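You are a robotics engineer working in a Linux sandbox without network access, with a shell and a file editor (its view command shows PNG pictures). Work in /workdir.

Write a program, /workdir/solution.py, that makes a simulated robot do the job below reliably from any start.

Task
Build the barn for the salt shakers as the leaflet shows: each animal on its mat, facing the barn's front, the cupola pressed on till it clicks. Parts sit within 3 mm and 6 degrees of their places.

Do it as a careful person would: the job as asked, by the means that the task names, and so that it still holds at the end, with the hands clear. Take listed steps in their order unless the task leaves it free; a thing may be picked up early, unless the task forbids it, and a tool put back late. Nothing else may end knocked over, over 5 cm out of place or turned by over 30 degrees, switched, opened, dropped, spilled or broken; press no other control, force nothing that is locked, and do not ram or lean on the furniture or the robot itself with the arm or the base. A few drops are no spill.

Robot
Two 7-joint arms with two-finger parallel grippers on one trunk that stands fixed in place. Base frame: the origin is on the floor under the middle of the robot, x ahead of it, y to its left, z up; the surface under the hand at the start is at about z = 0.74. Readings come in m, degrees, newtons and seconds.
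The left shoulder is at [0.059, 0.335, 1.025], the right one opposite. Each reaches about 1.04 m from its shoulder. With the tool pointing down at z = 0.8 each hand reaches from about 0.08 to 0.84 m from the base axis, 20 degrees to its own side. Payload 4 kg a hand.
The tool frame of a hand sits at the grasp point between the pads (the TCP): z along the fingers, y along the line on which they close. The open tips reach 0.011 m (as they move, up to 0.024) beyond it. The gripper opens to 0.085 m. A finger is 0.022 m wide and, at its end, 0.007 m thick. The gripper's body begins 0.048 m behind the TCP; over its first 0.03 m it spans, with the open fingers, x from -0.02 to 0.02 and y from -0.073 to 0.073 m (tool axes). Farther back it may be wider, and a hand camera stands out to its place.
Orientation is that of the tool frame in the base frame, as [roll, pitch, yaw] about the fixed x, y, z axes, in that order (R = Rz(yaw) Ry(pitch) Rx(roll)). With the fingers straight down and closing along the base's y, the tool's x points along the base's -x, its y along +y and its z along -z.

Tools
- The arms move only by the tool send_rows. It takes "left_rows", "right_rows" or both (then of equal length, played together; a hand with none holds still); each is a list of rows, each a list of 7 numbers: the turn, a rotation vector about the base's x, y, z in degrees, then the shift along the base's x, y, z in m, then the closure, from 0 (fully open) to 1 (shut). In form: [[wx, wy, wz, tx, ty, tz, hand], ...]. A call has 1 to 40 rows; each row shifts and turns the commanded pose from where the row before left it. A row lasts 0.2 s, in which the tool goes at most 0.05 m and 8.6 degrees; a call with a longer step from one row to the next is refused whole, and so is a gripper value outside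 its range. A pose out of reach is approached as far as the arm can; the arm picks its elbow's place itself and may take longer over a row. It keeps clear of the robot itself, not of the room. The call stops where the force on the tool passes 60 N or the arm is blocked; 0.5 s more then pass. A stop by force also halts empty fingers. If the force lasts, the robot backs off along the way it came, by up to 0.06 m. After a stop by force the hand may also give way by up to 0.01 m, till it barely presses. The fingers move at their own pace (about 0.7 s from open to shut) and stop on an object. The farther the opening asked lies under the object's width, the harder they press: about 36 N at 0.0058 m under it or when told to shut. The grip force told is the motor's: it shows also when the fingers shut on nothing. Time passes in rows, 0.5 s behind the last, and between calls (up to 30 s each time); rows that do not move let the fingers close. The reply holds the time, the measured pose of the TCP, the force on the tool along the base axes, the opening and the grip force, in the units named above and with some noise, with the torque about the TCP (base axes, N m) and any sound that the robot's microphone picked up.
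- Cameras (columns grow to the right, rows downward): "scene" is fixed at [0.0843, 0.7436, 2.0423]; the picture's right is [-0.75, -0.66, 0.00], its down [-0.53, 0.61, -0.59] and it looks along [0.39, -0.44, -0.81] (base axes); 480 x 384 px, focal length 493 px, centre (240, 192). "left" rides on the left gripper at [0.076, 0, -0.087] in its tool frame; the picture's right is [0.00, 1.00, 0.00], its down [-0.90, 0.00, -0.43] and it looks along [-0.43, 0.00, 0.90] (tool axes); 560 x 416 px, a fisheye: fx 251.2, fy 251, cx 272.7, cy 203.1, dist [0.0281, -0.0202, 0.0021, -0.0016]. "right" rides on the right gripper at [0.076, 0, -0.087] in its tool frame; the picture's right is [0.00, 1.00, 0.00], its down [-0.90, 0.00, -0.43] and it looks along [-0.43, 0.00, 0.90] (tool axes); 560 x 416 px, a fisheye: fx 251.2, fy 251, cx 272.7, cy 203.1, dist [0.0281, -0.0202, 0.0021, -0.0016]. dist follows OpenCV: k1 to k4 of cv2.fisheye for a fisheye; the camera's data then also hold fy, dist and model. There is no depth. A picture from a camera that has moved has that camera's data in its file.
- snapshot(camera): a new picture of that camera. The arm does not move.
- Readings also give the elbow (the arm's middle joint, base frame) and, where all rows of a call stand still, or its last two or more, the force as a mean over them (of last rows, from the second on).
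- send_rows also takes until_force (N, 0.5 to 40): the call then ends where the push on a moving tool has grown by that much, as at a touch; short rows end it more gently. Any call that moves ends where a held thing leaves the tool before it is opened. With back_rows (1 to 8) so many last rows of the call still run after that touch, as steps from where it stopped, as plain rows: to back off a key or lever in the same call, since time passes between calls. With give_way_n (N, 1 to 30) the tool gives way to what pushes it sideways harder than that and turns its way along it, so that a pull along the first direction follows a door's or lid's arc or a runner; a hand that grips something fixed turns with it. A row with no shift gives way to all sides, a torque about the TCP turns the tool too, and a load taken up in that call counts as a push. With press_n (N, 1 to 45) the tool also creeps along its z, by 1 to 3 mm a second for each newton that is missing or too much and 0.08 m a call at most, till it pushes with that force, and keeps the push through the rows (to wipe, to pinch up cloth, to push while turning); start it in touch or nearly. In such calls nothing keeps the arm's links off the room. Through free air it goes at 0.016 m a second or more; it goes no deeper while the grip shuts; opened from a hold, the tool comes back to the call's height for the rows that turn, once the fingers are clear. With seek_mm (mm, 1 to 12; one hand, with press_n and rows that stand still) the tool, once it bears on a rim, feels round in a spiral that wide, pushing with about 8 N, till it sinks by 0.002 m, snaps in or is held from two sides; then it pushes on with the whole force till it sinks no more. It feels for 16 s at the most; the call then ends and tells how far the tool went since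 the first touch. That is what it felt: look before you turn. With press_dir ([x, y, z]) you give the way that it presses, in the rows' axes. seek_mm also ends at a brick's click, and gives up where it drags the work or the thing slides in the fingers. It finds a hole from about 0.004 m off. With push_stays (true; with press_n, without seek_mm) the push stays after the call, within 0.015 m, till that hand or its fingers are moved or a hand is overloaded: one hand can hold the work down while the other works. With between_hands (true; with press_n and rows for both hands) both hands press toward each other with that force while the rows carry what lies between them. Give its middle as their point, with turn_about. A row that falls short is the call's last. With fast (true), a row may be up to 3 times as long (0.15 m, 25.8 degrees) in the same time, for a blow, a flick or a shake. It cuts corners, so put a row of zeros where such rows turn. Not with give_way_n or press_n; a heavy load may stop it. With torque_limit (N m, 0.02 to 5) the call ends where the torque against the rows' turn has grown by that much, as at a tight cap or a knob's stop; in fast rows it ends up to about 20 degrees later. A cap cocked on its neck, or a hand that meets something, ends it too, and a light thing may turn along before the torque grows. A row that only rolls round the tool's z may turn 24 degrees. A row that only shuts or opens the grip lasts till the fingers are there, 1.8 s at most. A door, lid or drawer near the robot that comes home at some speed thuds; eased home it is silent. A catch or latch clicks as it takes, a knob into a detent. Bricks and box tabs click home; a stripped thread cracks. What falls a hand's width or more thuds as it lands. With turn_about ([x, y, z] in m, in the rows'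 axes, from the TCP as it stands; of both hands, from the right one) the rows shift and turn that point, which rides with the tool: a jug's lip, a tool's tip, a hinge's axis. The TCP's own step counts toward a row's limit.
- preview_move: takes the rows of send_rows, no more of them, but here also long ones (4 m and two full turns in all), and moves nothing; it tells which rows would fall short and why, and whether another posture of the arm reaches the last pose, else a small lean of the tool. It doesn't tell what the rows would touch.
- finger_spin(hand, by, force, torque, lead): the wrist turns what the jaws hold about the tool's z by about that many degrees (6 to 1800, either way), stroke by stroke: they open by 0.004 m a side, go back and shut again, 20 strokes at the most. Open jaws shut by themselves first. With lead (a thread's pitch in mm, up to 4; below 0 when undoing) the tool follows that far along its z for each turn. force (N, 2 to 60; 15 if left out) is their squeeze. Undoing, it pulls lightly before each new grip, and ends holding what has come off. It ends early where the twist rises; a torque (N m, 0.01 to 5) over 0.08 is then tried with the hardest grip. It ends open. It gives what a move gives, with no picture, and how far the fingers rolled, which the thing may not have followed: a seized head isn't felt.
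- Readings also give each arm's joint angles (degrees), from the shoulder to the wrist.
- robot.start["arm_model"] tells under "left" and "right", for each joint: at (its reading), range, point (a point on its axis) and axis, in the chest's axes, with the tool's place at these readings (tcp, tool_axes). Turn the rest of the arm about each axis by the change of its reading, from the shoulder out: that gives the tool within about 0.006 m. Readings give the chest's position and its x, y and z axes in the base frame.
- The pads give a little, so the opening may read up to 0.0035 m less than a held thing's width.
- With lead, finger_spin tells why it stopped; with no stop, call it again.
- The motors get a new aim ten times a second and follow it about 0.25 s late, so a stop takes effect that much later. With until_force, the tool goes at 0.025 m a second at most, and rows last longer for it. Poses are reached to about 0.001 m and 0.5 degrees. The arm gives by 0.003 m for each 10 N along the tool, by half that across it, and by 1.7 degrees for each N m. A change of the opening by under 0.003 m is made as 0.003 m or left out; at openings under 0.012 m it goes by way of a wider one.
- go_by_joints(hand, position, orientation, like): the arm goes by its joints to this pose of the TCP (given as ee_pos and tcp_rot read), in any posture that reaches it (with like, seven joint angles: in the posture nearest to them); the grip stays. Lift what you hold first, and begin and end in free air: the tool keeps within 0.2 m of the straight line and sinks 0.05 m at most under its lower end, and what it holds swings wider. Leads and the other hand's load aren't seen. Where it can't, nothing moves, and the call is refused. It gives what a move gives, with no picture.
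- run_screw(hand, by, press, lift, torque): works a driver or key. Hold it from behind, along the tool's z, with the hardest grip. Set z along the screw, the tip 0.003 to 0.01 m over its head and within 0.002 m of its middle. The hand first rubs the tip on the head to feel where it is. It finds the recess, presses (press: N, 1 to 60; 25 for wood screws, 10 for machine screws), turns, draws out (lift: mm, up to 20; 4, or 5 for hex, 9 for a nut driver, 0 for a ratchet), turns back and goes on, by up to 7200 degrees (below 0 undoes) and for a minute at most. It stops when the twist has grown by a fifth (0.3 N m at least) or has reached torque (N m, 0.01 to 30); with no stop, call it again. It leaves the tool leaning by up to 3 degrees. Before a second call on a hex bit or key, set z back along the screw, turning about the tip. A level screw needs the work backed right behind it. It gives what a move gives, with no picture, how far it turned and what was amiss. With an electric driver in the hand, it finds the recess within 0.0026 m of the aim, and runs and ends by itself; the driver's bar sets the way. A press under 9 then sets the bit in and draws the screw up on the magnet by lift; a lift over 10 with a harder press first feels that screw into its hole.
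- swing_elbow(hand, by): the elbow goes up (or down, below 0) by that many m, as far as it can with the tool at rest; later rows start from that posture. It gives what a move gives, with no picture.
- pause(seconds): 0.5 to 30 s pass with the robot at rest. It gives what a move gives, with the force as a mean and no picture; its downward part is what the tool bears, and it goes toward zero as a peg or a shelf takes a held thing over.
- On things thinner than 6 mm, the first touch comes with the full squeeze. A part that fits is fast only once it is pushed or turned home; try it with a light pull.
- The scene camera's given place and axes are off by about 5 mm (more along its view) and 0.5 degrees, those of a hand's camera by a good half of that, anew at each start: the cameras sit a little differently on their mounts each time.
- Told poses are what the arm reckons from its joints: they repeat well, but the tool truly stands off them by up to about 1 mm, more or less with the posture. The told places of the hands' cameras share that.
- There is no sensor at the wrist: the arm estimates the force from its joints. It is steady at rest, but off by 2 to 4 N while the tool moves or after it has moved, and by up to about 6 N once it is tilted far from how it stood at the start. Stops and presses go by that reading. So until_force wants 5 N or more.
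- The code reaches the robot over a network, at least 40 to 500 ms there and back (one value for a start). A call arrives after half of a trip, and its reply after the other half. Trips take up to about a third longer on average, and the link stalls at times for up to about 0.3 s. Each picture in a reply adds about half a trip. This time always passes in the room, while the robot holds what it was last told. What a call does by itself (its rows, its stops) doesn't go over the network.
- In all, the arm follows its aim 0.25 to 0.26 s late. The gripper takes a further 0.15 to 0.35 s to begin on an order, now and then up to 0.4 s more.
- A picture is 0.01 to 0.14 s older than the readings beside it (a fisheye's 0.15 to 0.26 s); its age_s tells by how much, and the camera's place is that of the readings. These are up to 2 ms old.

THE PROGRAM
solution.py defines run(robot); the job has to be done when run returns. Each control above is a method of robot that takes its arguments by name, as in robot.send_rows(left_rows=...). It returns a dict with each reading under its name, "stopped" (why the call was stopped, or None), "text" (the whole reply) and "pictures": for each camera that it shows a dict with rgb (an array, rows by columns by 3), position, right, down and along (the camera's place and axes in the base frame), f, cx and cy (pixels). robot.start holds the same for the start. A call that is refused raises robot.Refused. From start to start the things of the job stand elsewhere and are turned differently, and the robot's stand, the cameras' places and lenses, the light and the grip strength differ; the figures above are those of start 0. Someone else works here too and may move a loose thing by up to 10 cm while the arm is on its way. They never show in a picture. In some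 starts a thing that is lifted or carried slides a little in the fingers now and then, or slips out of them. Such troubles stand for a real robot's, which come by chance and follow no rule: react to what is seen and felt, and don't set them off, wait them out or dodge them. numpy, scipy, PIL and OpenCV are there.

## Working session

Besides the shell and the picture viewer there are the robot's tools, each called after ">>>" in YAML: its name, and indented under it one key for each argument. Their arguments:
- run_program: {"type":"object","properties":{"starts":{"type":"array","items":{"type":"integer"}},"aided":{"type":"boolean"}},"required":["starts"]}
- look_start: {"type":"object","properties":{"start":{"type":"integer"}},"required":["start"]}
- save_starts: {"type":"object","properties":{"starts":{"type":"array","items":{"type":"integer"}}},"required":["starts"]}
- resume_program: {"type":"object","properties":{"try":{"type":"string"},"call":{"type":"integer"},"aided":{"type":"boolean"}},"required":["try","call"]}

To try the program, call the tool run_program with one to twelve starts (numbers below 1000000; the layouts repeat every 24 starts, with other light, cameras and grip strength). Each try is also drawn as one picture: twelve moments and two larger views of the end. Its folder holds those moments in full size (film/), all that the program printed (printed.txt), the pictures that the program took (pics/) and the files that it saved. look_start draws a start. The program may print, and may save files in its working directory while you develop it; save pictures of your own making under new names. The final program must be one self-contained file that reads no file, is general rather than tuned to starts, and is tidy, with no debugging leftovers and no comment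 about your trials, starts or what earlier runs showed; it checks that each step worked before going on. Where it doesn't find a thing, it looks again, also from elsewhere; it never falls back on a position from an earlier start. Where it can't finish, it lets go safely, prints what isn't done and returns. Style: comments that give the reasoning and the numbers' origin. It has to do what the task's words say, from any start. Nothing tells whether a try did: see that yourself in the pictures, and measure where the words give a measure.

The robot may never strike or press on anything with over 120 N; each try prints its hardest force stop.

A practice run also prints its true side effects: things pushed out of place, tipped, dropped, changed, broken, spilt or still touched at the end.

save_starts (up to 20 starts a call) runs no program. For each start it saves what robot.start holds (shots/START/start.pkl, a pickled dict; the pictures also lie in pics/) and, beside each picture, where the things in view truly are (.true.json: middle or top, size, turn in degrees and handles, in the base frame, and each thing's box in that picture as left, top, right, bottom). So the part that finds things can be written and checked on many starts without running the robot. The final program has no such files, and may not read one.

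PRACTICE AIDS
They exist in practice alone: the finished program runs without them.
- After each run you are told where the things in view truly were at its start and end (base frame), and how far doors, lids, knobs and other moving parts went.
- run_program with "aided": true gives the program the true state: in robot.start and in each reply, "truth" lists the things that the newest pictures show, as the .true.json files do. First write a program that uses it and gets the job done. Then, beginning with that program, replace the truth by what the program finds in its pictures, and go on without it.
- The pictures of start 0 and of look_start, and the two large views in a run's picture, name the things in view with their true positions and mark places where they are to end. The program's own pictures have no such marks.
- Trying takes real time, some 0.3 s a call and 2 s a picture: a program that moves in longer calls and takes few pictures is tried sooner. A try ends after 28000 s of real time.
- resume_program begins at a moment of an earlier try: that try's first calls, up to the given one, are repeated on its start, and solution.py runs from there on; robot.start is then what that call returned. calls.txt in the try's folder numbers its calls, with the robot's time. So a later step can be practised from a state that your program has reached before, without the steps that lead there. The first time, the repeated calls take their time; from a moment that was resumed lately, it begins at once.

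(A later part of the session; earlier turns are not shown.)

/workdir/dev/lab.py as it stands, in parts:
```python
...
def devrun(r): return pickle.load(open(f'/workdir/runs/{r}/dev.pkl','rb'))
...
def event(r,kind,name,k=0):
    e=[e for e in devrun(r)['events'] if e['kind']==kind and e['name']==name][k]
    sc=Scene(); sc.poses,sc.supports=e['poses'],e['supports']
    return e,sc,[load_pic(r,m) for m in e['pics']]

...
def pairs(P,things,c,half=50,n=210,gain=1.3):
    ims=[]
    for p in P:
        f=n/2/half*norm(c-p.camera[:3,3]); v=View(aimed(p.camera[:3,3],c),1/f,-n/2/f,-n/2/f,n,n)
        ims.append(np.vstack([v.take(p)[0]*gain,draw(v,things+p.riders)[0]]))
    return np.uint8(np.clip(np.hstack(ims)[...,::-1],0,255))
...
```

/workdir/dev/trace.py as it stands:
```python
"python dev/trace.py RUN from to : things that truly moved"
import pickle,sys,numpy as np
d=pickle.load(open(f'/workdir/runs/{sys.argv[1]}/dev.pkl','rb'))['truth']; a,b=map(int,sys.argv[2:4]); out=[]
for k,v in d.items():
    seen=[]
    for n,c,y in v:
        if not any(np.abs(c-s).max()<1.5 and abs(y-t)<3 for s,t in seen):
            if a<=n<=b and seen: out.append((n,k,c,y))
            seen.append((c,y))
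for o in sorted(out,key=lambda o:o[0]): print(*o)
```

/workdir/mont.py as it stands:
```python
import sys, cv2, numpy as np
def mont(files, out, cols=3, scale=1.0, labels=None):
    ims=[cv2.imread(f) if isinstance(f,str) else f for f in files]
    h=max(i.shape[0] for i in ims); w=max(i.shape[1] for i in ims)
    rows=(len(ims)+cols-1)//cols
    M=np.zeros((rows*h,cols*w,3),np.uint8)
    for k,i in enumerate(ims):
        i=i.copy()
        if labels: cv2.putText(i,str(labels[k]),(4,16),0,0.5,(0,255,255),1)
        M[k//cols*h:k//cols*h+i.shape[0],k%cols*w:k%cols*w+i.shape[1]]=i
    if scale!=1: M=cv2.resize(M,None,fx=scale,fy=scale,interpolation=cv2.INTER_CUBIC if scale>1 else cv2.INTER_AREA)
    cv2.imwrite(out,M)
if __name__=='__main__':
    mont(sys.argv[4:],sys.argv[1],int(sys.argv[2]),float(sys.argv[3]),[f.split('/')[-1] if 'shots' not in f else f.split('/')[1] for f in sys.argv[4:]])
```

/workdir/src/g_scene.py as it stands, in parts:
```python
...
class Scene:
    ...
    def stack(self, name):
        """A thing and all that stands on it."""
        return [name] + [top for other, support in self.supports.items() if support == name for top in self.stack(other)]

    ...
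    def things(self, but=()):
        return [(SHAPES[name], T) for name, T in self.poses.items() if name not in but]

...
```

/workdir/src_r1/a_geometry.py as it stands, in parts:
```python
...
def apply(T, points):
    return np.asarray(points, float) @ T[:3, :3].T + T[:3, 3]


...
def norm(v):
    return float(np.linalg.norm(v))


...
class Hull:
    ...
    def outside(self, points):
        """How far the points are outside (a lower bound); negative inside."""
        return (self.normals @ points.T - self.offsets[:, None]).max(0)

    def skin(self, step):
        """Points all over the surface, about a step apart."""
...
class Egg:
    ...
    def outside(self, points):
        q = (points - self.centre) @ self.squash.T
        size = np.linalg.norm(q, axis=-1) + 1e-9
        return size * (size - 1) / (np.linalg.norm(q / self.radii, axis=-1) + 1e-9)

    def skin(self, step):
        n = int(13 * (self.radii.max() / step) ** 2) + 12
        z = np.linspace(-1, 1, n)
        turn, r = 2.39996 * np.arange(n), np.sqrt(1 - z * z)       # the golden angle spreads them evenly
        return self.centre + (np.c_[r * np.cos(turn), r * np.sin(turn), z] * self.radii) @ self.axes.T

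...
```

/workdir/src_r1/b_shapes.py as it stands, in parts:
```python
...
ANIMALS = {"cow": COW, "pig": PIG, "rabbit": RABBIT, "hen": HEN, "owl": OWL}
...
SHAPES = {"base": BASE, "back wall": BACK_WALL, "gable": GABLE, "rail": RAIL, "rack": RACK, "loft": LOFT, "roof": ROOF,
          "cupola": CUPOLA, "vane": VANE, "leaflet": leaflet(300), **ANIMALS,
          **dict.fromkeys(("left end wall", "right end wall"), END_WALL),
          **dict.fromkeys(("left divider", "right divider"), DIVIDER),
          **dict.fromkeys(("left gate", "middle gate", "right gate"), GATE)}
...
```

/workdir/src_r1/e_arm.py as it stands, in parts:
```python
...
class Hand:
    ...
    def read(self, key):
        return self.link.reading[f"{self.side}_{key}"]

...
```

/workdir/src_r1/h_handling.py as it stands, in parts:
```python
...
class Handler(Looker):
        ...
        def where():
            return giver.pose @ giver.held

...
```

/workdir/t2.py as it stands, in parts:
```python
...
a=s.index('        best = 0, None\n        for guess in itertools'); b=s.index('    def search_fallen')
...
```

```bash
cd /workdir; L(){ awk -v a=$2 -v b=$3 '$1>=a && $1<=b' runs/$1/log.txt | cut -c1-${4:-190}; }; python dev/trace.py 023_start77 470 530 | cut -c1-150; L 023_start77 483 520 170 | grep -v "shows.*True"; python dev/trace.py 023_start74 455 530| cut -c1-150
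```

```text
479 stall gate [427.  -1. 906.] -100.0
480 stall gate [427.   0. 793.] -100.0
484 stall gate [433.  -3. 794.] -100.0
485 stall gate [433.  -3. 776.] -100.0
486 barn base [464.  -5. 750.] -101.0
486 back wall [509. -15. 800.] -102.0
486 end wall [493. 115. 805.] -12.0
486 end wall [ 444. -129.  804.] -11.0
486 stall divider [477.  34. 780.] 169.0
486 stall divider [461. -47. 780.] 169.0
486 stall gate [425.   3. 770.] -101.0
486 stall gate [409. -79. 768.] -101.0
486 farm cow shaker [479.  75. 790.] -102.0
486 farm pig shaker [464.  -6. 779.] -101.0
488 stall gate [432.   2. 790.] -100.0
504 stall gate [420.   4. 870.] -101.0
505 stall gate [420.   5. 795.] -101.0
509 stall gate [426.   2. 795.] -101.0
524 stall gate [545. 423. 765.] -82.0
525 stall gate [545. 423. 781.] -82.0
526 stall gate [434.  84. 906.] -101.0
527 stall gate [434.  85. 796.] -101.0
 483 1304.1 refit base True p0.74 moved [1.2 0.3 0.  0. ] at [ 471.2  -11.1  760.  -100. ]
 483 1304.1 measure middle gate views [483, 482] p0.84 shift [-0.4  0.5 -0.1 -0.   1.3  0. ] rel [-2.  -5.8 24.8 -0.1  1.2 -0.1]
 484 1308.2    . l 6  [436.1  14.5 814.1] F [ 4.9 -0.2  2.2] w6.0 q [ 57  42  29  97 -27  48 -96] 
 485 1310.6    . l 12 {'until_force': 8} [436.2  14.9 796.7] F [ 3.8 -0.1  1.9] w6.0 q [ 57  44  28  98 -28  46 -96] stopped in row 9 (left hand): the force on the tool c
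 486 1320.2    . l 15 {'press_n': 12, 'seek_mm': 3} [428.5  21.  789.5] F [ 3.4 -4.7 10.2] w6.0 q [ 56  43  26 101 -29  42 -93] the left tool went since the first touch: 
 486 1320.2 lower True above 0.4
 487 1320.2 refit base False p0.15 moved [-0.  0.  0. -0.] at [ 471.2  -11.1  760.  -100. ]
 488 1323.2    . l 10  [435.   19.6 810.7] F [ 3.1  0.7 -0.3] w6.0 q [ 57  42  28  98 -27  47 -96] 
 489 1324.5    . l 4  [436.2  13.8 815.4] F [3.3 0.8 0.6] w6.0 q [ 57  42  28  96 -27  48 -96] 
 489 1324.5 !! fit_in the base is not where it was
 489 1324.5 !!!!! RECOVER middle gate the base is not where it was
 490 1326.1    . r pause  [ 402.2 -150.3  880.8] F [ 1.3  0.1 -0.8] w85.3 q [ 26  22  18 118 -37  45  13] 
 491 1329.9    . r 16  [ 369.4 -489.6 1110.2] F [ 0.8  0.5 -2. ] w85.3 q [ 2  5 33 90 -3 86 61] 
 492 1334.0    . r 16  [ 466.6 -157.7  899.6] F [ 0.5  0.2 -1. ] w85.3 q [ 31  18  13 120 -18  25  17] 
 494 1340.1    . r 26  [617.1 -55.1 890.8] F [ 0.8  0.  -2.6] w85.3 q [  2  80  -1  30 -59 109 -26] 
 496 1345.4    . r 21  [ 345.1 -189.6  916.7] F [ 0.9  1.  -2.2] w85.3 q [-16  43  13 128 -60  82 -38] 
 498 1345.4 search base ([],) p0.39 (array([ 471.1,   24.3,  760. , -101.2]), array([0., 0., 1.])) cpu 3
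 499 1351.8    . r 11  [ 565.8 -220.5  894.6] F [ 1.2  1.1 -1.4] w85.3 q [ -5  61  13  61 -49 103 -73] 
 501 1360.5    . r 39  [ 302.7 -115.8 1048.8] F [ 2.2  0.3 -2.5] w85.3 q [ 12   4 -27 102  -2  74  86] 
 502 1360.5 search base ([],) p0.76 (array([ 465. ,   -5.5,  760. , -101.5]), array([0., 0., 1.])) cpu 5
 503 1373.2    . r 17  [ 370.1 -490.2 1108.5] F [ 1.5  0.8 -1.3] w85.3 q [-20   5   8  90   0  85  58] 
 504 1376.0    . l 11  [423.2  22.2 890.5] F [5.  0.3 2.6] w6.0 q [ 60  33  31  96 -22  56 -99] 
 505 1379.7    . l 16 {'until_force': 7} [423.1  22.9 815.1] F [ 2.8 -0.5  3.7] w6.0 q [ 57  40  28 100 -27  46 -95] 
 506 1385.1    . r 22  [ 348.8 -128.1  881.7] F [ 1.8 -0.4 -1.5] w85.3 q [ 13  13 -20 134  -1  16 118] 
 508 1385.1 refit base True p0.82 moved [ 1.8 -0.1  0.   0.1] at [ 464.5   -7.2  760.  -101.4]
 508 1385.1 measure middle gate views [508, 507] p0.85 shift [ 0.9  0.   0.1 -0.  -0.8  0. ] rel [-1.  -7.  26.4  0.  -1.1  0.1]
 509 1389.6    . l 6  [429.1  19.5 815.9] F [ 2.3 -0.1  2.4] w6.0 q [ 58  41  28  99 -26  46 -96] 
 510 1392.6    . l 12 {'until_force': 8} [429.6  20.  789.6] F [ 2.8 -0.6  5. ] w6.0 q [ 57  43  27 100 -27  43 -95] 
 510 1392.6 lower True above 0.3
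 511 1392.6 refit base True p0.86 moved [ 0.6 -0.3  0.  -0. ] at [ 464.1   -7.7  760.  -101.5]
 512 1394.2    . l 1  [429.5  20.  788.3] F [ 3.2 -0.5  2.5] w16.1 q [ 57  43  27 100 -27  43 -95] 
 513 1397.1    . l 12  [429.   20.8 858.4] F [3.5 0.5 0.1] w16.1 q [ 59  37  30  97 -23  52 -98] 
 514 1400.9    . r 13  [ 529.4 -114.2  939. ] F [ 0.9  0.5 -1.3] w85.3 q [ -7  56 -26  60 -19  92 122] 
 515 1402.2    . r 4  [ 531.1 -114.8  940.8] F [ 1.1  1.5 -1.8] w85.3 q [ -7  56 -26  59 -19  93 122] 
 517 1402.2 refit base True p0.78 moved [-0.5  0.1  0.  -0.1] at [ 464.3   -7.2  760.  -101.5]
 517 1402.2 measure middle gate views [517, 516] p0.78 shift [-0.2 -0.2 -0.4 -0.  -0.2 -0.1] rel [-0.4  0.1 -0.1  0.4 -0.2  0.2]
 517 1402.2 ===== left gate
 517 1402.2 plan left gate ('1.8', 'left', None)  cpu 1
 518 1409.3    . r 23  [ 371.  -491.  1109.7] F [ 1.2 -0.2 -1.1] w85.3 q [-23   5   5  90   0  86  58] 
 519 1415.0    . l 26  [549.3 399.3 867.5] F [ 2.5 -1.5  3.1] w26.0 q [ 14  39  37  93 -27  57 -67] 
 520 1415.0 refit rack True p0.70 moved [-0.7  0.3  0.   0.3] at [634.6 335.3 756.  -82. ]
 520 1415.0 GRIP left gate left tip [23.  0. 17.] w 6.0 lean 0 open 26 margin 8.0
462 barn gable [627. 272. 821.] -91.0
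463 end wall [593.  76. 805.] 0.0
463 end wall [ 593. -173.  805.] -180.0
463 barn gable [640. 368. 821.] 88.0
463 loft floor [593. -57. 870.] -90.0
464 barn gable [640. 357. 811.] 88.0
487 barn gable [640. 356. 827.] 88.0
488 barn gable [ 542. -291. 1006.] 87.0
489 barn gable [ 537. -318. 1005.] 91.0
490 barn gable [ 537. -318.  921.] 91.0
501 barn gable [629. -39. 978.] -90.0
502 barn gable [629. -39. 938.] -90.0
523 barn gable [708.  -8. 988.] -90.0
524 barn gable [738. -15. 824.] -90.0
525 barn gable [739. -15. 799.] -90.0
```

```bash
cd /workdir; L(){ awk -v a=$2 -v b=$3 '$1>=a && $1<=b' runs/$1/log.txt | cut -c1-${4:-190}; }; L 023_start76 494 560 170 | grep -v "shows.*True" | grep -v "^ *5[2-9].*   \. r"; python dev/trace.py 023_start76 494 560| cut -c1-150
```

```text
 494 1348.2 refit rack True p0.77 moved [ 0.1 -0.2  0.  -0. ] at [591.5 269.6 756.  -77.7]
 495 1350.2    . l 1  [664.9 289.7 851.4] F [ 0.3 -0.4  1.2] w6.1 q [  8  49  23  72 -36  65 -78] 
 496 1351.8    . l 5 {'until_force': 20} [664.8 290.  867.8] F [ 1.   0.  -2.5] w6.1 q [  8  48  23  71 -35  66 -79] 
 496 1351.8 DROP gable at [664.1 286.3 918.3]
 497 1354.9    . l 12  [ 665.2  290.2 1043.3] F [ 2.6  0.8 -1.9] w17.9 q [  6  42  25  50 -31  91 -90] heard: thud
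 498 1356.4    . l 1  [ 665.2  290.2 1043.6] F [ 2.9  0.7 -1.6] w0.0 q [  6  42  25  50 -31  91 -90] 
 498 1356.4 !! fit_in the gable has slipped out of the fingers
 498 1356.4 !!!!! RECOVER gable the gable has slipped out of the fingers
 499 1358.2    . r pause  [ 370.  -490.  1109.8] F [-0.9  1.1  0.7] w85.1 q [ 6  5 38 90 -3 86 62] 
 500 1364.2    . l 27  [ 370.1  488.9 1109.9] F [ 3.5 -2.4 -0.9] w85.1 q [-15   4  14  90  -1  86  59] 
 501 1367.8    . l 13  [513.8 299.7 894.7] F [0.6 2.1 0.9] w85.1 q [-28  32  -3 118 -66  48 122] 
 503 1376.3    . l 35  [755.9 409.9 895. ] F [1.8 1.3 0.8] w85.1 q [-20  62   1  41 -35  79 101] 
 505 1381.7    . l 22  [ 370.9  490.2 1109.7] F [ 2.2 -0.1  0.2] w85.1 q [-11   5  19  90  -2  86  60] 
 506 1387.5    . r 25  [657.6 173.5 899.7] F [1.6 0.4 3.3] w85.1 q [ 31  58  11  54 -55  56  44] 
 507 1387.5 search gable ((), []) p0.00 (array([662.9, 280.6, 931.1, -77.1]), array([-0.1, -0.3,  0.9])) cpu 4
 507 1387.5 search gable ((1,), []) p0.90 (array([672.7, 287.4, 758. , -77.7]), array([ 0., -1.,  0.])) cpu 6
 507 1387.5 ===== gable
 507 1387.5 plan gable ('2.9', 'left', array([ 619.8, -310.7,  914.8]))  cpu 1
 508 1404.1    . r 25  [ 369.9 -490.1 1109.8] F [-0.3  1.3 -0.3] w85.1 q [ 6  5 37 91 -3 86 61] 
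 509 1408.1    . l 16  [674.3 340.5 852.4] F [ 1.1  0.4 -2.4] w43.5 q [  0  71  17  21 -19 107  -6] 
 510 1409.5    . l 4  [673.9 339.1 853.5] F [ 1.4 -0.1 -2.1] w43.5 q [  0  71  17  22 -19 107  -6] 
 511 1409.5 refit gable True p0.92 moved [0.  0.  0.4 0. ] at [673.1 287.5 758.  -77.6]
 511 1409.5 GRIP gable left tip [-50.    0.3 -18.5] w 30.0 lean 19 open 44 margin 6.7
 512 1411.4    . l 4  [673.9 339.1 853.5] F [ 1.4 -0.2 -2.2] w43.5 q [  0  71  17  22 -19 107  -6] 
 513 1415.5    . l 16 {'until_force': 7} [651.5 333.1 787.8] F [2.4 1.3 0.7] w43.5 q [  3  69  19  40 -20  92  -2] 
 514 1415.5 refit gable True p0.91 moved [0.2 0.  0.  0. ] at [673.2 287.2 758.  -77.5]
 515 1417.5    . l 4  [651.5 333.2 787.9] F [2.3 1.4 0.7] w43.5 q [  3  69  19  40 -20  92  -2] 
 516 1419.7    . l 8 {'until_force': 7} [651.9 333.1 780.4] F [0.5 0.1 2.1] w43.5 q [  3  70  19  40 -20  92  -2] stopped in row 7 (left hand): the force on the tool chan
 517 1420.5    . l 1  [651.9 333.2 782.5] F [ 1.1  0.7 -1.5] w43.5 q [  3  69  19  40 -20  92  -2] 
 518 1421.8    . l 1  [651.9 333.3 782.5] F [ 0.7  1.1 -1.6] w30.1 q [  3  69  19  40 -20  92  -2] 
 519 1423.6    . l 5 {'until_force': 20} [651.9 333.4 798. ] F [ 2.3  0.1 -2.5] w30.1 q [  3  68  19  39 -20  94  -3] 
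 519 1423.6 !! fit_in there is no clear way for the left hand
 519 1423.6 !!!!! RECOVER gable there is no clear way for the left hand
 520 1425.4 !! recover there is no clear way for the left hand
 520 1425.4 !!!!! RECOVER gable there is no clear way for the left hand
 521 1427.2 !! recover there is no clear way for the left hand
 521 1427.2 !!!!! RECOVER gable there is no clear way for the left hand
 522 1428.9 !! recover there is no clear way for the left hand
 522 1428.9 !!!!! RECOVER gable there is no clear way for the left hand
 524 1432.9    . l 10 {'until_force': 7} [651.8 332.9 782.6] F [1.4 0.4 2.3] w30.1 q [  3  69  19  40 -20  92  -3] stopped in row 6 (left hand): the force on the tool cha
 525 1434.4    . l 1  [651.8 332.9 782.6] F [1.5 0.5 1.9] w49.6 q [  3  69  19  40 -20  92  -3] 
 526 1437.9    . l 14  [673.  338.5 856.8] F [ 1.2  0.3 -0.5] w49.6 q [  0  71  18  21 -20 108  -6] 
 526 1437.9 !! recover the gable had to be put down
 526 1437.9 !!!!! RECOVER gable the gable had to be put down
 528 1443.6    . l 16  [ 371.7  489.5 1109.6] F [ 1.9 -0.5 -1.7] w85.1 q [-12   5  17  90  -1  86  59] 
 529 1445.1    . l 4  [ 370.2  489.9 1110.8] F [ 2.5 -0.8 -2.3] w85.1 q [-12   5  17  90  -1  86  59] 
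 530 1448.8    . l 15  [680.3 328.5 941.4] F [ 1.6  0.1 -1.3] w85.1 q [  0  37  11  76 -22  55  36] 
 532 1454.1    . l 21  [553.  265.2 871.5] F [ 1.8 -0.7 -1.4] w85.1 q [ 40  32  44 112 -42  31 -70] 
 534 1459.7    . l 23  [ 370.5  489.5 1111.2] F [ 1.6 -1.  -1. ] w85.1 q [ 8  5 39 90 -3 86 61] 
 536 1465.7 search gable ((), []) p0.91 (array([673.5, 285.9, 758.3, -77.3]), array([ 0., -1.,  0.])) cpu 2
 536 1465.7 ===== gable
 536 1465.7 plan gable ('3.0', 'left', array([739.8, 109.3, 914.8]))  cpu 1
 538 1480.5    . l 24  [674.3 337.8 855. ] F [1.5 0.  0.5] w44.5 q [ -2  72   5  20  -8 107 170] 
 539 1480.5 refit gable True p0.88 moved [ 0.1 -0.  -0.1 -0. ] at [673.4 285.8 758.3 -77.4]
 539 1480.5 GRIP gable left tip [-50.    0.3 -18.5] w 30.0 lean 19 open 44 margin 6.7
 540 1482.3    . l 4  [674.3 337.8 855. ] F [1.6 0.  0.5] w44.5 q [ -2  72   5  20  -8 107 170] 
 541 1486.1    . l 15 {'until_force': 7} [651.8 332.  789.5] F [ 1.1  1.4 -0.9] w44.5 q [  0  68   6  40  -9  91 172] 
 542 1486.1 refit gable True p0.82 moved [-0.4 -0.  -0.1  0. ] at [673.2 286.1 758.3 -77.2]
 543 1488.0    . l 4  [651.9 332.1 789.4] F [ 1.   1.2 -0.8] w44.5 q [  0  68   6  40  -9  91 172] 
 544 1489.5    . l 4  [651.3 333.4 788.1] F [2.5 0.1 0.7] w44.5 q [  0  68   6  40  -9  91 173] 
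 545 1491.6    . l 8 {'until_force': 7} [651.2 332.5 780.2] F [ 1.2 -0.2  2. ] w44.5 q [  0  69   6  40  -9  90 172] stopped in row 7 (left hand): the force on the tool c
 546 1492.5    . l 1  [651.3 332.5 782.4] F [ 1.9  0.5 -0.4] w44.5 q [  0  69   6  40  -9  90 172] 
 547 1494.0    . l 1  [651.4 332.5 782.4] F [ 2.1  0.5 -0.5] w0.0 q [  0  69   6  40  -9  90 172] 
 548 1495.4    . l 1  [651.3 332.5 782.4] F [ 2.1  0.6 -0.4] w44.0 q [  0  69   6  40  -9  90 172] 
 549 1497.7    . l 8  [673.9 338.7 853.4] F [ 1.5  0.4 -2. ] w44.0 q [ -2  71   6  21  -9 106 171] 
 549 1497.7 !! grip the gable let the fingers close to 0 mm, not to 30
 549 1497.7 !! take the gable let the fingers close to 0 mm, not to 30
 549 1497.7 !! fit_in the gable let the fingers close to 0 mm, not to 30
 549 1497.7 !!!!! RECOVER gable the gable let the fingers close to 0 mm, not to 30
 551 1504.9    . l 24  [ 369.2  490.3 1109.8] F [ 1.1 -0.8 -3.1] w85.1 q [ 9  5 41 91 -3 86 62] 
 552 1508.7    . l 15  [680.1 328.2 940.2] F [ 0.5  0.4 -0.6] w85.1 q [ 12  39  31  77 -38  60  46] 
 554 1513.9    . l 21  [552.6 265.5 870.9] F [ 0.8 -0.2  1. ] w85.1 q [ 50  38  61 113 -58  39 -58] 
 556 1519.4    . l 23  [ 369.9  489.9 1110. ] F [ 3.5 -0.5 -1.4] w85.1 q [22  6 56 91 -5 86 64] 
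 558 1525.4 search gable ((), []) p0.89 (array([674.9, 286.7, 757.9, -78.7]), array([ 0., -1.,  0.])) cpu 2
 558 1525.4 ===== gable
 558 1525.4 plan gable ('3.4', 'left', array([739.8,  49.3, 914.8]))  cpu 1
 560 1538.9    . l 16  [675.6 338.6 853.2] F [ 0.9 -1.1  0. ] w44.0 q [  4  73  46  22 -44 110   0] 
496 barn gable [666. 287. 814.] -78.0
497 barn gable [721. 298. 759.] -78.0
519 barn gable [722. 298. 774.] -77.0
547 barn gable [724. 297. 759.] -79.0
```

```bash
cd /workdir; L(){ awk -v a=$2 -v b=$3 '$1>=a && $1<=b' runs/$1/log.txt | cut -c1-${4:-190}; }; L 023_start79 198 280 170 | grep -v "shows.*True" | grep -v "   \. "; python dev/trace.py 023_start79 196 240| cut -c1-150; L 023_start70 471 530 170 | grep -v "shows.*True" | grep -v "   \. "; cat > t.py <<'E'
exec(open('dev/lab.py').read())
ims=[]
for r,name,k in (('023_start79','right divider',0),('023_start72','right end wall',0),('023_start77','gable',0),('023_start70','rail',0)):
    e,sc,P=event(r,'stock',name,k)
    c={'023_start79':apply(sc.poses[name],SHAPES[name].middle)*[1,1,0]+[0,0,770],'023_start72':(512,46,761),'023_start77':(727,349,804),'023_start70':apply(sc.poses[name],SHAPES[name].middle)*[1,1,0]+[0,0,760]}[r]
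    ims.append(pairs(P[:4],sc.things([name]),np.array(c,float),half=130,n=330,gain=1.1)[:330])
w=max(i.shape[1] for i in ims)
cv2.imwrite('v/a.png',np.vstack([np.pad(i,((0,0),(0,w-i.shape[1]),(0,0))) for i in ims]))
E
python t.py
```

```text
 198  525.6 DROP right divider at [569.  292.9 813.8]
 200  528.4 !! fit_in the right divider has slipped out of the fingers
 200  528.4 !!!!! RECOVER right divider the right divider has slipped out of the fingers
 209  550.2 shows middle gate False p-0.05
 209  550.2 shows right gate False p-0.04
 209  550.2 search middle gate ((), ['right divider', 'middle gate', 'right gate']) p0.52 (array([519.8, 348.8, 757.1, -91.9]), array([-0. ,  0.4,  0.9])) cpu 2
 209  550.2 search right gate ((), ['right divider', 'middle gate', 'right gate']) p0.67 (array([517.1, 251.3, 757.2, -91.5]), array([-0. ,  0.3,  0.9])) cpu 2
 209  550.2 search right divider ((), ['middle gate']) p0.00 (array([560. , 297.3, 803.7, -99.3]), array([0. , 0.5, 0.8])) cpu 3
 209  550.2 search right divider ((1,), ['middle gate']) p0.39 (array([ 536.8,  310. ,  765.6, -107.9]), array([-0.1,  0.2,  1. ])) cpu 6
 209  550.2 search right divider ((2, 3), ['middle gate']) p0.17 (array([581.3, 373.2, 768.6,  87.8]), array([-0.7, -0.2,  0.7])) cpu 13
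 216  600.3 shows middle gate False p-0.04
 216  600.3 search middle gate ((), ['right divider', 'middle gate']) p0.58 (array([519.4, 348.7, 756.6, -91.6]), array([-0. ,  0.3,  0.9])) cpu 5
 216  600.3 search right divider ((), ['middle gate']) p0.00 (array([ 570.5,  293.3,  809.3, -101.1]), array([-0. ,  0.2,  1. ])) cpu 6
 216  600.3 search right divider ((1,), ['middle gate']) p0.23 (array([479.6, 343.4, 806.5,  89.7]), array([ 0., -0., -1.])) cpu 13
 216  600.3 search right divider ((2, 3), ['middle gate']) p0.18 (array([ 495.7,  308.9,  775.9, -119.5]), array([0.6, 0.4, 0.7])) cpu 30
 234  669.5 search right divider ((), ()) p0.00 (array([567.7, 289.6, 827.1, -83.8]), array([ 0.6, -0.1,  0.7])) cpu 4
 234  669.5 search right divider ((1,), ()) p0.49 (array([472. , 750.8, 783.4,  69.4]), array([ 1. , -0. , -0.1])) cpu 39
 234  669.5 search right divider ((2, 3), ()) p0.30 (array([463.4, 657.5, 795.9,  85.8]), array([ 0.7,  0.1, -0.7])) cpu 91
 234  669.5 !! recover the right divider is nowhere to be seen
 234  669.5 !!!!! RECOVER right divider the right divider is nowhere to be seen
 245  728.3 shows middle gate False p-0.03
 245  728.3 search middle gate ((), ['right divider', 'middle gate']) p0.51 (array([519.7, 348.9, 757.5, -91.9]), array([-0. ,  0.3,  0.9])) cpu 2
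 245  728.3 search right divider ((), ['middle gate']) p0.00 (array([560. , 297.7, 803.8, -99.4]), array([0. , 0.5, 0.8])) cpu 3
 245  728.3 search right divider ((1,), ['middle gate']) p0.40 (array([ 537.4,  310. ,  766.2, -107.7]), array([-0.1,  0.2,  1. ])) cpu 7
 245  728.3 search right divider ((2, 3), ['middle gate']) p0.22 (array([596.2, 350.1, 800.3,  23.3]), array([ 0.6, -0.6, -0.6])) cpu 15
 252  779.3 shows middle gate False p-0.04
 252  779.3 search middle gate ((), ['right divider', 'middle gate']) p0.57 (array([519.3, 348.7, 756.6, -91.6]), array([-0. ,  0.3,  0.9])) cpu 4
 252  779.3 search right divider ((), ['middle gate']) p0.00 (array([ 569.1,  294.2,  809.9, -100.3]), array([-0. ,  0.2,  1. ])) cpu 6
 252  779.3 search right divider ((1,), ['middle gate']) p0.07 (array([435.5, 392.4, 789.2, -96.7]), array([ 0.1, -0.2, -1. ])) cpu 12
 252  779.3 search right divider ((2, 3), ['middle gate']) p0.20 (array([ 498.7,  312.5,  776. , -112.7]), array([0.5, 0.4, 0.7])) cpu 25
 270  848.7 search right divider ((), ()) p0.00 (array([569.1, 288.9, 827.6, -86.2]), array([ 0.7, -0.1,  0.7])) cpu 3
 270  848.7 search right divider ((1,), ()) p0.47 (array([400.6, 785.4, 778. , -85.2]), array([-1. ,  0. ,  0.1])) cpu 33
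 270  848.7 search right divider ((2, 3), ()) p0.55 (array([352. , 692.1, 765.4, -77.9]), array([-0.7,  0. ,  0.7])) cpu 73
 270  848.7 ===== right divider
 270  848.7 plan right divider ('0.9', 'left', None)  cpu 0
 273  887.2 refit right divider True p0.43 moved [-0.  0. -0. -0.] at [352.  692.1 765.4 -77.9]
 273  887.2 GRIP right divider left tip [ 3.5  0.  35.9] w 8.0 lean 17 open 28 margin 8.0
 278  896.9 !! grip the right divider let the fingers close to 0 mm, not to 8
 278  896.9 !! take the right divider let the fingers close to 0 mm, not to 8
 278  896.9 !! fit_in the right divider let the fingers close to 0 mm, not to 8
 278  896.9 !!!!! RECOVER right divider the right divider let the fingers close to 0 mm, not to 8
197 stall divider [569. 293. 776.] -91.0
198 stall divider [569. 292. 792.] -91.0
198 stall gate [520. 349. 765.] -91.0
199 stall divider [541. 305. 773.] -103.0
199 stall gate [515. 349. 765.] -91.0
199 stall gate [513. 251. 765.] -91.0
 471 1238.7 DROP rail at [401.  244.8 800.8]
 473 1241.3 !! fit_in the rail has slipped out of the fingers
 473 1241.3 !!!!! RECOVER rail the rail has slipped out of the fingers
 483 1267.6 search rail ((), []) p0.00 (array([402.4, 233.8, 797.2, -93.2]), array([-0.1,  0.2,  1. ])) cpu 3
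 483 1267.6 search rail ((1,), []) p0.17 (array([432.9, 179.4, 757.4, -90.4]), array([ 0. , -0.1,  1. ])) cpu 7
 483 1267.6 search rail ((2, 3), []) p0.23 (array([443.2, 252.4, 757.4, -90.8]), array([0. , 0.7, 0.7])) cpu 14
 488 1304.3 search rail ((), []) p0.00 (array([399.6, 237.2, 793.8, -90.2]), array([-0. ,  0.2,  1. ])) cpu 4
 488 1304.3 search rail ((1,), []) p0.55 (array([400.6, 244.7, 777.9,  89.9]), array([-0., -0., -1.])) cpu 14
 488 1304.3 search rail ((2, 3), []) p0.08 (array([290.6, 124.2, 811.6, -81.8]), array([-0.6, -0.3, -0.7])) cpu 31
 488 1304.3 ===== rail
 488 1304.3 plan rail ('6.0', 'left', array([416.9, -68.5, 895.9]))  cpu 2
 490 1337.3 refit rail True p0.79 moved [ 0.3 -0.2 -0.   0. ] at [400.3 245.  777.9  89.9]
 490 1337.3 GRIP rail left tip [-3.9  0.  12.6] w 6.0 lean 40 open 26 margin 4.4
 499 1357.9 measure rail views [498, 499] p0.60 shift [ 1.1 -0.2  0.1  0.   0.4 -0. ] rel 
 499 1357.9 GRIP rail right tip [63.1  0.  11.1] w 6.0 lean 47 open 26 margin 8.0
 511 1393.1 refit base True p0.75 moved [ 0.2 -0.2  0.  -0. ] at [573.2 -80.2 760.  -96.4]
 511 1393.1 measure rail views [511, 510] p0.72 shift [ 0.2  0.1 -0.5  0.  -0.3 -0. ] rel [ 0.1  0.6 25.4  0.2 -0.5 -0.3]
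 513 1401.3 lower True above -0.3
 514 1401.3 refit base True p0.76 moved [ 0.1 -0.3  0.   0.1] at [572.9 -80.2 760.  -96.3]
 518 1405.7 refit base True p0.78 moved [-0.3  0.2  0.  -0.2] at [573.  -79.9 760.  -96.5]
 518 1405.7 measure rail views [518, 517] p0.73 shift [-0.4  0.9 -0.   1.9 -0.1 -0.4] rel [-0.5  1.5 -0.3  2.2 -0.1 -0.6]
 518 1405.7 ===== roof
 525 1428.1 refit base True p0.73 moved [0.  0.2 0.  0.1] at [573.2 -80.  760.  -96.4]
 525 1428.1 measure hen views [521, 525] p0.70 shift [ 0.4  0.5  0.3 -0.1 -0.1  0.8] rel [-0.4 -0.1 -0.2  0.7  0.2 -0.4]
 525 1428.1 refit base True p0.74 moved [ 0.  -0.3  0.  -0. ] at [573.  -80.  760.  -96.4]
 525 1428.1 measure owl views [521, 525] p0.65 shift [-0.2 -0.  -0.1 -0.   0.5 -0.4] rel [-0.7  1.9  0.1  0.6  0.5  0.4]
 525 1428.1 plan roof ('0.8', 'right', None)  cpu 0
 527 1438.3 refit roof True p0.93 moved [-0.3 -1.   0.   0.5] at [ 850.5 -191.7  750.   122.1]
 527 1438.3 GRIP roof right tip [ -0.   -5.  121.3] w 32.0 lean 30 open 52 margin 7.1
```

View /workdir/v/a.png

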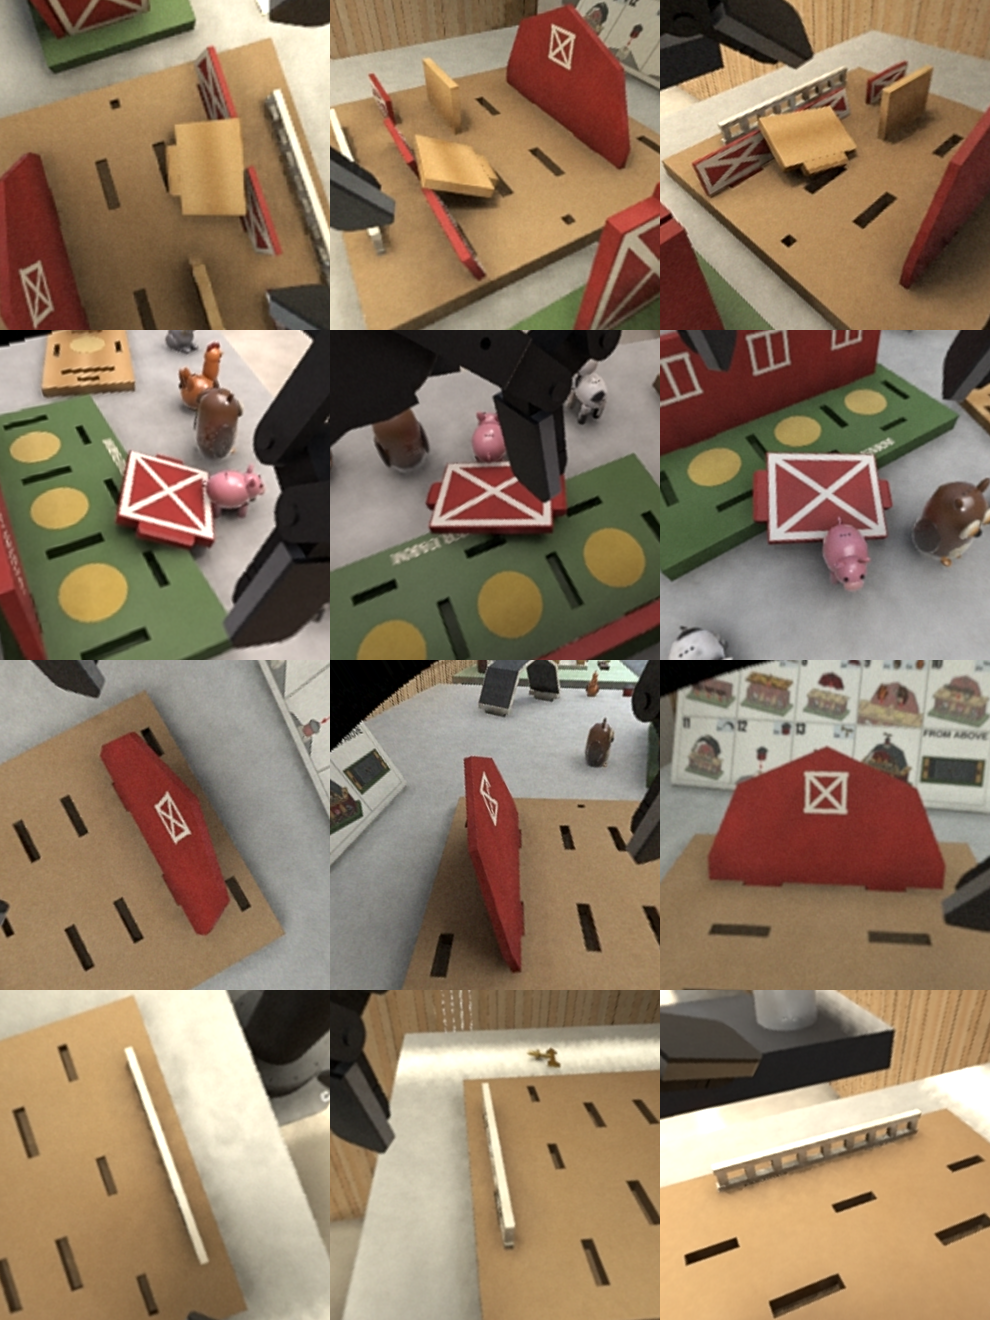

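```bash
cd /workdir; cat > dev/stocks.py <<'E'
"collect take_stock events with truth -> v/stocks.pkl"
exec(open('dev/lab.py').read())
TN={'base':'barn base','back wall':'back wall','end wall':'end wall','divider':'stall divider','gate':'stall gate','loft':'loft floor','gable':'barn gable','rail':'rail','roof':'roof','cupola':'cupola','vane':'vane','rack':'rack','cow':'cow','pig':'pig','rabbit':'rabbit','hen':'hen','owl':'owl'}
out=[]
for d in sorted(glob.glob('runs/02[023]_start*')):
    r=os.path.basename(d); D=devrun(r); seen=collections.Counter(); idx=collections.Counter()
    for i,e in enumerate(D['events']):
        if e['kind']!='stock': continue
        name=e['name']; k=idx[name]; idx[name]+=1
        if len(e['pics'])>4 or seen[name]>=1 and name not in('base',) or seen[name]>=2: continue
        seen[name]+=1
        key=next(v for kk,v in TN.items() if name.endswith(kk)); tk=[t for t in D['truth'] if key in t and not (key=='rack' and 'leaf' in t)]
        ent=[x for t in tk for x in D['truth'][t] if x[0]<=e['n']]
        if not ent: print(r,name,'no truth'); continue
        last=max(x[0] for x in ent); ent=[x for x in ent if x[0]>=last-8]
        twins=[apply(T,SHAPES[o].middle) for o,T in e['poses'].items() if o!=name and SHAPES[o] is SHAPES[name]]
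        ent=[x for x in ent if all(norm(x[1]-t)>14 for t in twins)] or ent
        n,c,y=ent[-1]
        out.append((r,name,k,c,y)); print(len(out)-1,r,name,k,e['n'],'npics',len(e['pics']),'was',apply(e['T'],SHAPES[name].middle).round(),'true',c,y)
pickle.dump(out,open('v/stocks.pkl','wb'))
E
python dev/stocks.py
```

```text
0 020_start44 rail 0 420 npics 3 was [415. 315. 949.] true [362. 453. 743.] -84.0
1 020_start44 vane 0 525 npics 3 was [735. 105. 745.] true [734. 105. 745.] -152.0
2 020_start45 left gate 0 281 npics 3 was [407. 310. 906.] true [401. 324. 775.] -92.0
3 020_start45 vane 0 509 npics 3 was [ 417. -272.  828.] true [ 441. -215.  745.] -153.0
4 020_start47 base 0 298 npics 3 was [ 591. -100.  751.] true [590. -99. 750.] -90.0
020_start50 hen no truth
5 020_start51 base 0 434 npics 4 was [589.  34. 751.] true [589.  35. 750.] -89.0
6 020_start54 left gate 0 339 npics 3 was [571.  41. 774.] true [571.  41. 776.] -89.0
7 020_start60 vane 0 492 npics 3 was [410. 298. 745.] true [409. 298. 745.] -151.0
020_start65 owl no truth
8 022_start44 loft 0 332 npics 3 was [ 554. -292.  760.] true [ 590. -374.  760.] -100.0
9 022_start45 owl 0 401 npics 3 was [417. -60. 970.] true [417. -59. 774.] -31.0
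10 022_start49 middle gate 0 313 npics 3 was [553. 211. 880.] true [543. 224. 759.] -88.0
022_start49 hen no truth
11 022_start50 vane 0 517 npics 3 was [409. 579. 745.] true [721. 290. 745.] -113.0
12 022_start55 base 0 62 npics 3 was [717.  26. 751.] true [644.  26. 750.] 77.0
13 022_start61 right gate 0 272 npics 3 was [459. 336. 765.] true [461. 337. 765.] -91.0
14 022_start64 rabbit 0 166 npics 3 was [ 328. -284.  777.] true [ 324. -291.  776.] -166.0
15 022_start66 base 0 510 npics 3 was [569. -86. 751.] true [569. -86. 750.] -90.0
16 022_start67 roof 0 495 npics 3 was [ 726. -370.  820.] true [ 728. -369.  819.] -85.0
022_start67 cupola no truth
17 023_start68 back wall 0 265 npics 3 was [659. 272. 841.] true [660. 273. 796.] -99.0
023_start68 rabbit no truth
18 023_start68 right divider 0 434 npics 3 was [485. 146. 918.] true [493. 133. 760.] -179.0
19 023_start68 loft 0 599 npics 3 was [ 554. -293.  760.] true [ 567. -385.  760.] -99.0
023_start68 cupola no truth
20 023_start69 pig 0 161 npics 3 was [396.  72. 805.] true [271.  46. 753.] 75.0
21 023_start70 back wall 0 42 npics 3 was [641. 146. 861.] true [642. 162. 804.] -92.0
22 023_start70 left end wall 0 104 npics 3 was [551. 300. 922.] true [551. 300. 800.] -90.0
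23 023_start70 right gate 0 247 npics 3 was [449. 147. 823.] true [450. 147. 765.] -90.0
023_start70 hen no truth
24 023_start70 rail 0 483 npics 3 was [401. 245. 807.] true [400. 245. 762.] -90.0
023_start71 hen no truth
25 023_start71 gable 0 396 npics 3 was [660. 216. 864.] true [660. 218. 805.] -96.0
26 023_start71 base 0 427 npics 3 was [ 589. -100.  751.] true [590. -99. 750.] -90.0
023_start71 cupola no truth
27 023_start72 right end wall 0 132 npics 3 was [591. 148. 940.] true [512.  46. 761.] -19.0
28 023_start73 cow 0 39 npics 3 was [ 557. -142.  889.] true [ 567. -145.  753.] 129.0
29 023_start74 base 0 86 npics 3 was [ 796. -108.  810.] true [ 797. -108.  750.] -37.0
30 023_start74 left end wall 0 174 npics 3 was [584. 146. 940.] true [504.  85. 769.] 150.0
31 023_start74 right gate 0 333 npics 3 was [497.  77. 906.] true [500. 164. 775.] 92.0
32 023_start74 gable 0 474 npics 3 was [629. 169. 995.] true [640. 357. 811.] 88.0
33 023_start74 base 1 516 npics 4 was [587. -39. 751.] true [588. -40. 750.] -90.0
34 023_start74 right divider 0 569 npics 3 was [631.  42. 819.] true [592. -82. 780.] 180.0
35 023_start75 base 0 528 npics 4 was [585.  34. 751.] true [585.  34. 750.] -90.0
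36 023_start76 owl 0 52 npics 3 was [630. -62. 776.] true [632. -62. 774.] -86.0
37 023_start76 base 0 131 npics 3 was [871. -87. 777.] true [870. -87. 750.] 127.0
38 023_start76 gable 0 507 npics 3 was [664. 286. 968.] true [721. 298. 759.] -78.0
39 023_start77 left end wall 0 185 npics 3 was [597. 309. 941.] true [557. 238. 780.] -14.0
023_start77 rack no truth
40 023_start77 left gate 0 314 npics 3 was [552. 426. 767.] true [548. 423. 765.] -82.0
41 023_start77 base 0 498 npics 4 was [471. -11. 751.] true [464.  -5. 750.] -102.0
42 023_start77 loft 0 564 npics 3 was [ 609. -250.  896.] true [ 610. -249.  760.] -88.0
43 023_start77 gable 0 608 npics 3 was [709. 346. 807.] true [727. 349. 804.] -82.0
44 023_start78 right end wall 0 104 npics 3 was [632.  66. 939.] true [569. -57. 796.] 166.0
45 023_start78 gable 0 361 npics 3 was [697. 289. 967.] true [697. 288. 805.] -92.0
46 023_start78 base 0 423 npics 3 was [612. -41. 751.] true [611. -42. 750.] -90.0
47 023_start79 right divider 0 209 npics 3 was [569. 293. 834.] true [541. 305. 773.] -103.0
48 023_start79 right gate 0 592 npics 3 was [514. 251. 766.] true [517. 250. 765.] -91.0
```

```bash
cd /workdir; grep -h "search \(cow\|pig\|rabbit\|hen\|owl\|cupola\) (([0-9]" runs/0[12]*/log.txt | awk '{p=$0; sub(/.* p/,"",p); if (p+0>0.5) print}' | cut -c1-140 | head -20; cat > t.py <<'E'
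exec(open('dev/lab.py').read())
for name in (*ANIMALS,'cupola'):
    sh=SHAPES[name]; t=time.time()
    g=np.stack(np.meshgrid(*[np.arange(a,b,1.5) for a,b in zip(sh.low,sh.high)],indexing='ij'),-1).reshape(-1,3)
    com=g[sh.outside(g)<0].mean(0); pts=sh.skin(2.5); pts=pts[ConvexHull(pts).vertices]-com
    n=4000; z=np.linspace(-1,1,n); turn=2.39996*np.arange(n); r=np.sqrt(1-z*z); U=np.c_[r*np.cos(turn),r*np.sin(turn),z]
    h=-(U@pts.T).min(1)
    near=U@U.T>math.cos(math.radians(9))
    down=np.where(near,h[None],1e9).argmin(1)
    for _ in range(8): down=down[down]
    c=collections.Counter(down)
    print(name,'com',com,'skinmean',sh.skin(2.5).mean(0),'%.1fs'%(time.time()-t))
    for i,k in c.most_common(9):
        if k>20: print('   up',U[i],'h %.1f'%h[i],'share %.2f'%(k/n))
E
python t.py
```

```text
  40  130.8 search cow ((1,), []) p0.61 (array([ 596.7,   38.7,  739.6, -114.5]), array([-0.,  0.,  1.])) cpu 7
  40  130.8 search cow ((2, 3), []) p0.61 (array([ 596.5,   38.3,  739.4, -115.6]), array([-0.,  0.,  1.])) cpu 14
 387  962.9 search hen ((1,), []) p0.75 (array([ 402.4, -264. ,  763.8,  111.2]), array([ 1. , -0.1, -0.3])) cpu 7
 401  987.6 search owl ((1,), []) p0.57 (array([333.3, -57.7, 762.7, -98.5]), array([ 0.2,  1. , -0.1])) cpu 6
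 401  987.6 search owl ((2, 3), []) p0.61 (array([333.9, -58.4, 760.9, -99.9]), array([ 0.4,  0.9, -0.1])) cpu 11
 960 3016.1 search cupola ((1,), ()) p0.55 (array([ 205.6,  429.1,  740.8, -105.5]), array([-0.1,  0. ,  1. ])) cpu 51
 995 3186.9 search cupola ((1,), ()) p0.60 (array([ 415.3, -660.4,  738.1,   -2.6]), array([0. , 0.1, 1. ])) cpu 49
 995 3186.9 search cupola ((2, 3), ()) p0.59 (array([ 419.4, -672.3,  745.7, -149.7]), array([0.6, 0.6, 0.5])) cpu 154
1037 3375.5 search cupola ((1,), ()) p0.60 (array([ 415.8, -660.9,  737.9,   -2.2]), array([-0. ,  0.1,  1. ])) cpu 51
1037 3375.5 search cupola ((2, 3), ()) p0.59 (array([ 419.6, -671.1,  746.9,  152.7]), array([-0.6,  0.6,  0.6])) cpu 147
1082 3566.1 search cupola ((1,), ()) p0.62 (array([ 415.5, -660.2,  738.6,   -2.5]), array([-0. ,  0.1,  1. ])) cpu 47
1082 3566.1 search cupola ((2, 3), ()) p0.61 (array([ 419.8, -671.3,  746.6,  153.2]), array([-0.6,  0.6,  0.5])) cpu 169
1127 3760.0 search cupola ((1,), ()) p0.61 (array([ 415.7, -660.5,  738.2,   -2.9]), array([0. , 0.1, 1. ])) cpu 56
1127 3760.0 search cupola ((2, 3), ()) p0.61 (array([ 418.9, -672.5,  745.7,  -27.5]), array([ 0.6, -0.6,  0.5])) cpu 176
1174 3957.3 search cupola ((1,), ()) p0.62 (array([ 415.8, -661.3,  738.1,   -2.4]), array([-0. ,  0.1,  1. ])) cpu 54
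1174 3957.3 search cupola ((2, 3), ()) p0.61 (array([ 419.6, -672.8,  746. ,   30.3]), array([-0.6, -0.6,  0.5])) cpu 168
1216 4145.1 search cupola ((1,), ()) p0.60 (array([ 416.1, -661. ,  738. ,   -2.7]), array([-0. ,  0.1,  1. ])) cpu 51
1216 4145.1 search cupola ((2, 3), ()) p0.57 (array([ 421.3, -670.8,  747.2,  157.1]), array([-0.6,  0.6,  0.6])) cpu 152
1261 4334.3 search cupola ((1,), ()) p0.61 (array([ 415.8, -661. ,  737.9,   -3.3]), array([-0. ,  0.1,  1. ])) cpu 49
1261 4334.3 search cupola ((2, 3), ()) p0.61 (array([ 409.3, -666.6,  745.3,  160.2]), array([0. , 0.7, 0.7])) cpu 147
cow com [ 0.02 -4.06 30.92] skinmean [-0.02 -3.63 26.45] 0.2s
   up [ 0.89 -0.42 -0.19] h 15.6 share 0.16
   up [-0.97 -0.25 -0.03] h 15.3 share 0.12
   up [-0.89 -0.42 -0.18] h 15.4 share 0.12
   up [ 0.96 -0.26 -0.03] h 15.5 share 0.12
   up [0.73 0.67 0.14] h 18.2 share 0.09
   up [-0.01  0.94  0.35] h 19.7 share 0.09
   up [-0.76  0.64  0.13] h 18.2 share 0.08
   up [-0.34 -0.64 -0.69] h 17.3 share 0.05
   up [-0.  0.  1.] h 30.9 share 0.04
pig com [ 0.   -2.68 21.79] skinmean [ 0.03 -2.8  17.65] 0.1s
   up [0.96 0.26 0.01] h 14.5 share 0.35
   up [-0.97  0.26  0.  ] h 14.5 share 0.33
   up [-0.  0.  1.] h 21.8 share 0.08
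   up [ 0.03 -0.23 -0.97] h 15.7 share 0.07
   up [-0.01  0.84  0.53] h 22.2 share 0.04
   up [-0.02  0.82 -0.57] h 23.6 share 0.03
   up [-0.05 -0.96  0.28] h 23.0 share 0.03
   up [ 0.34 -0.3  -0.89] h 16.1 share 0.03
   up [-0.45 -0.28 -0.85] h 16.0 share 0.03
rabbit com [ 0.02 -2.97 21.09] skinmean [-0.03 -5.03 25.28] 0.1s
   up [-0.96  0.24 -0.11] h 15.2 share 0.32
   up [ 0.96  0.27 -0.11] h 15.2 share 0.30
   up [-0.5  -0.81 -0.3 ] h 18.5 share 0.09
   up [ 0.57 -0.78 -0.27] h 18.8 share 0.09
   up [-0.  0.  1.] h 21.1 share 0.08
   up [0.02 1.   0.09] h 23.2 share 0.04
   up [-0.01 -0.93 -0.37] h 19.9 share 0.03
   up [ 0.34 -0.63  0.7 ] h 24.1 share 0.02
   up [-0.34 -0.66  0.67] h 24.1 share 0.02
hen com [ 0.03 -1.22 24.38] skinmean [-0.06  0.85 28.16] 0.1s
   up [-0.63  0.77  0.09] h 17.9 share 0.20
   up [ 0.96  0.1  -0.26] h 18.5 share 0.20
   up [0.62 0.78 0.11] h 18.1 share 0.19
   up [-0.96  0.14 -0.25] h 18.5 share 0.19
   up [ 0.22 -0.96  0.19] h 21.6 share 0.08
   up [-0.28 -0.94  0.22] h 21.6 share 0.07
   up [-0.  0.  1.] h 24.4 share 0.04
   up [-0.01 -0.99  0.12] h 21.5 share 0.03
owl com [ 0.01 -0.21 31.64] skinmean [-0.03 -1.03 32.51] 0.1s
   up [ 0.12 -0.99 -0.06] h 18.4 share 0.18
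   up [-0.1  -0.99 -0.05] h 18.5 share 0.16
   up [ 0.97  0.24 -0.06] h 19.9 share 0.16
   up [-0.98  0.19 -0.09] h 19.9 share 0.16
   up [-0.05  1.   -0.  ] h 20.2 share 0.14
   up [-0.83  0.55  0.07] h 20.0 share 0.08
   up [0.8  0.59 0.08] h 20.0 share 0.05
   up [0.38 0.93 0.01] h 20.7 share 0.04
   up [-0.  0.  1.] h 31.6 share 0.03
cupola com [ 0.13  0.13 16.16] skinmean [-0.04 -0.02 16.89] 0.1s
   up [-0.  0.  1.] h 16.2 share 0.10
   up [ 0.12 -0.98  0.13] h 14.9 share 0.05
   up [-0.98  0.14  0.13] h 14.9 share 0.05
   up [0.46 0.88 0.14] h 15.2 share 0.05
   up [-0.3  -0.94  0.15] h 14.9 share 0.03
   up [0.92 0.37 0.14] h 15.2 share 0.03
   up [ 0.  0. -1.] h 16.8 share 0.03
   up [-0.83  0.53  0.14] h 15.0 share 0.03
   up [0.13 0.98 0.15] h 15.1 share 0.03
```

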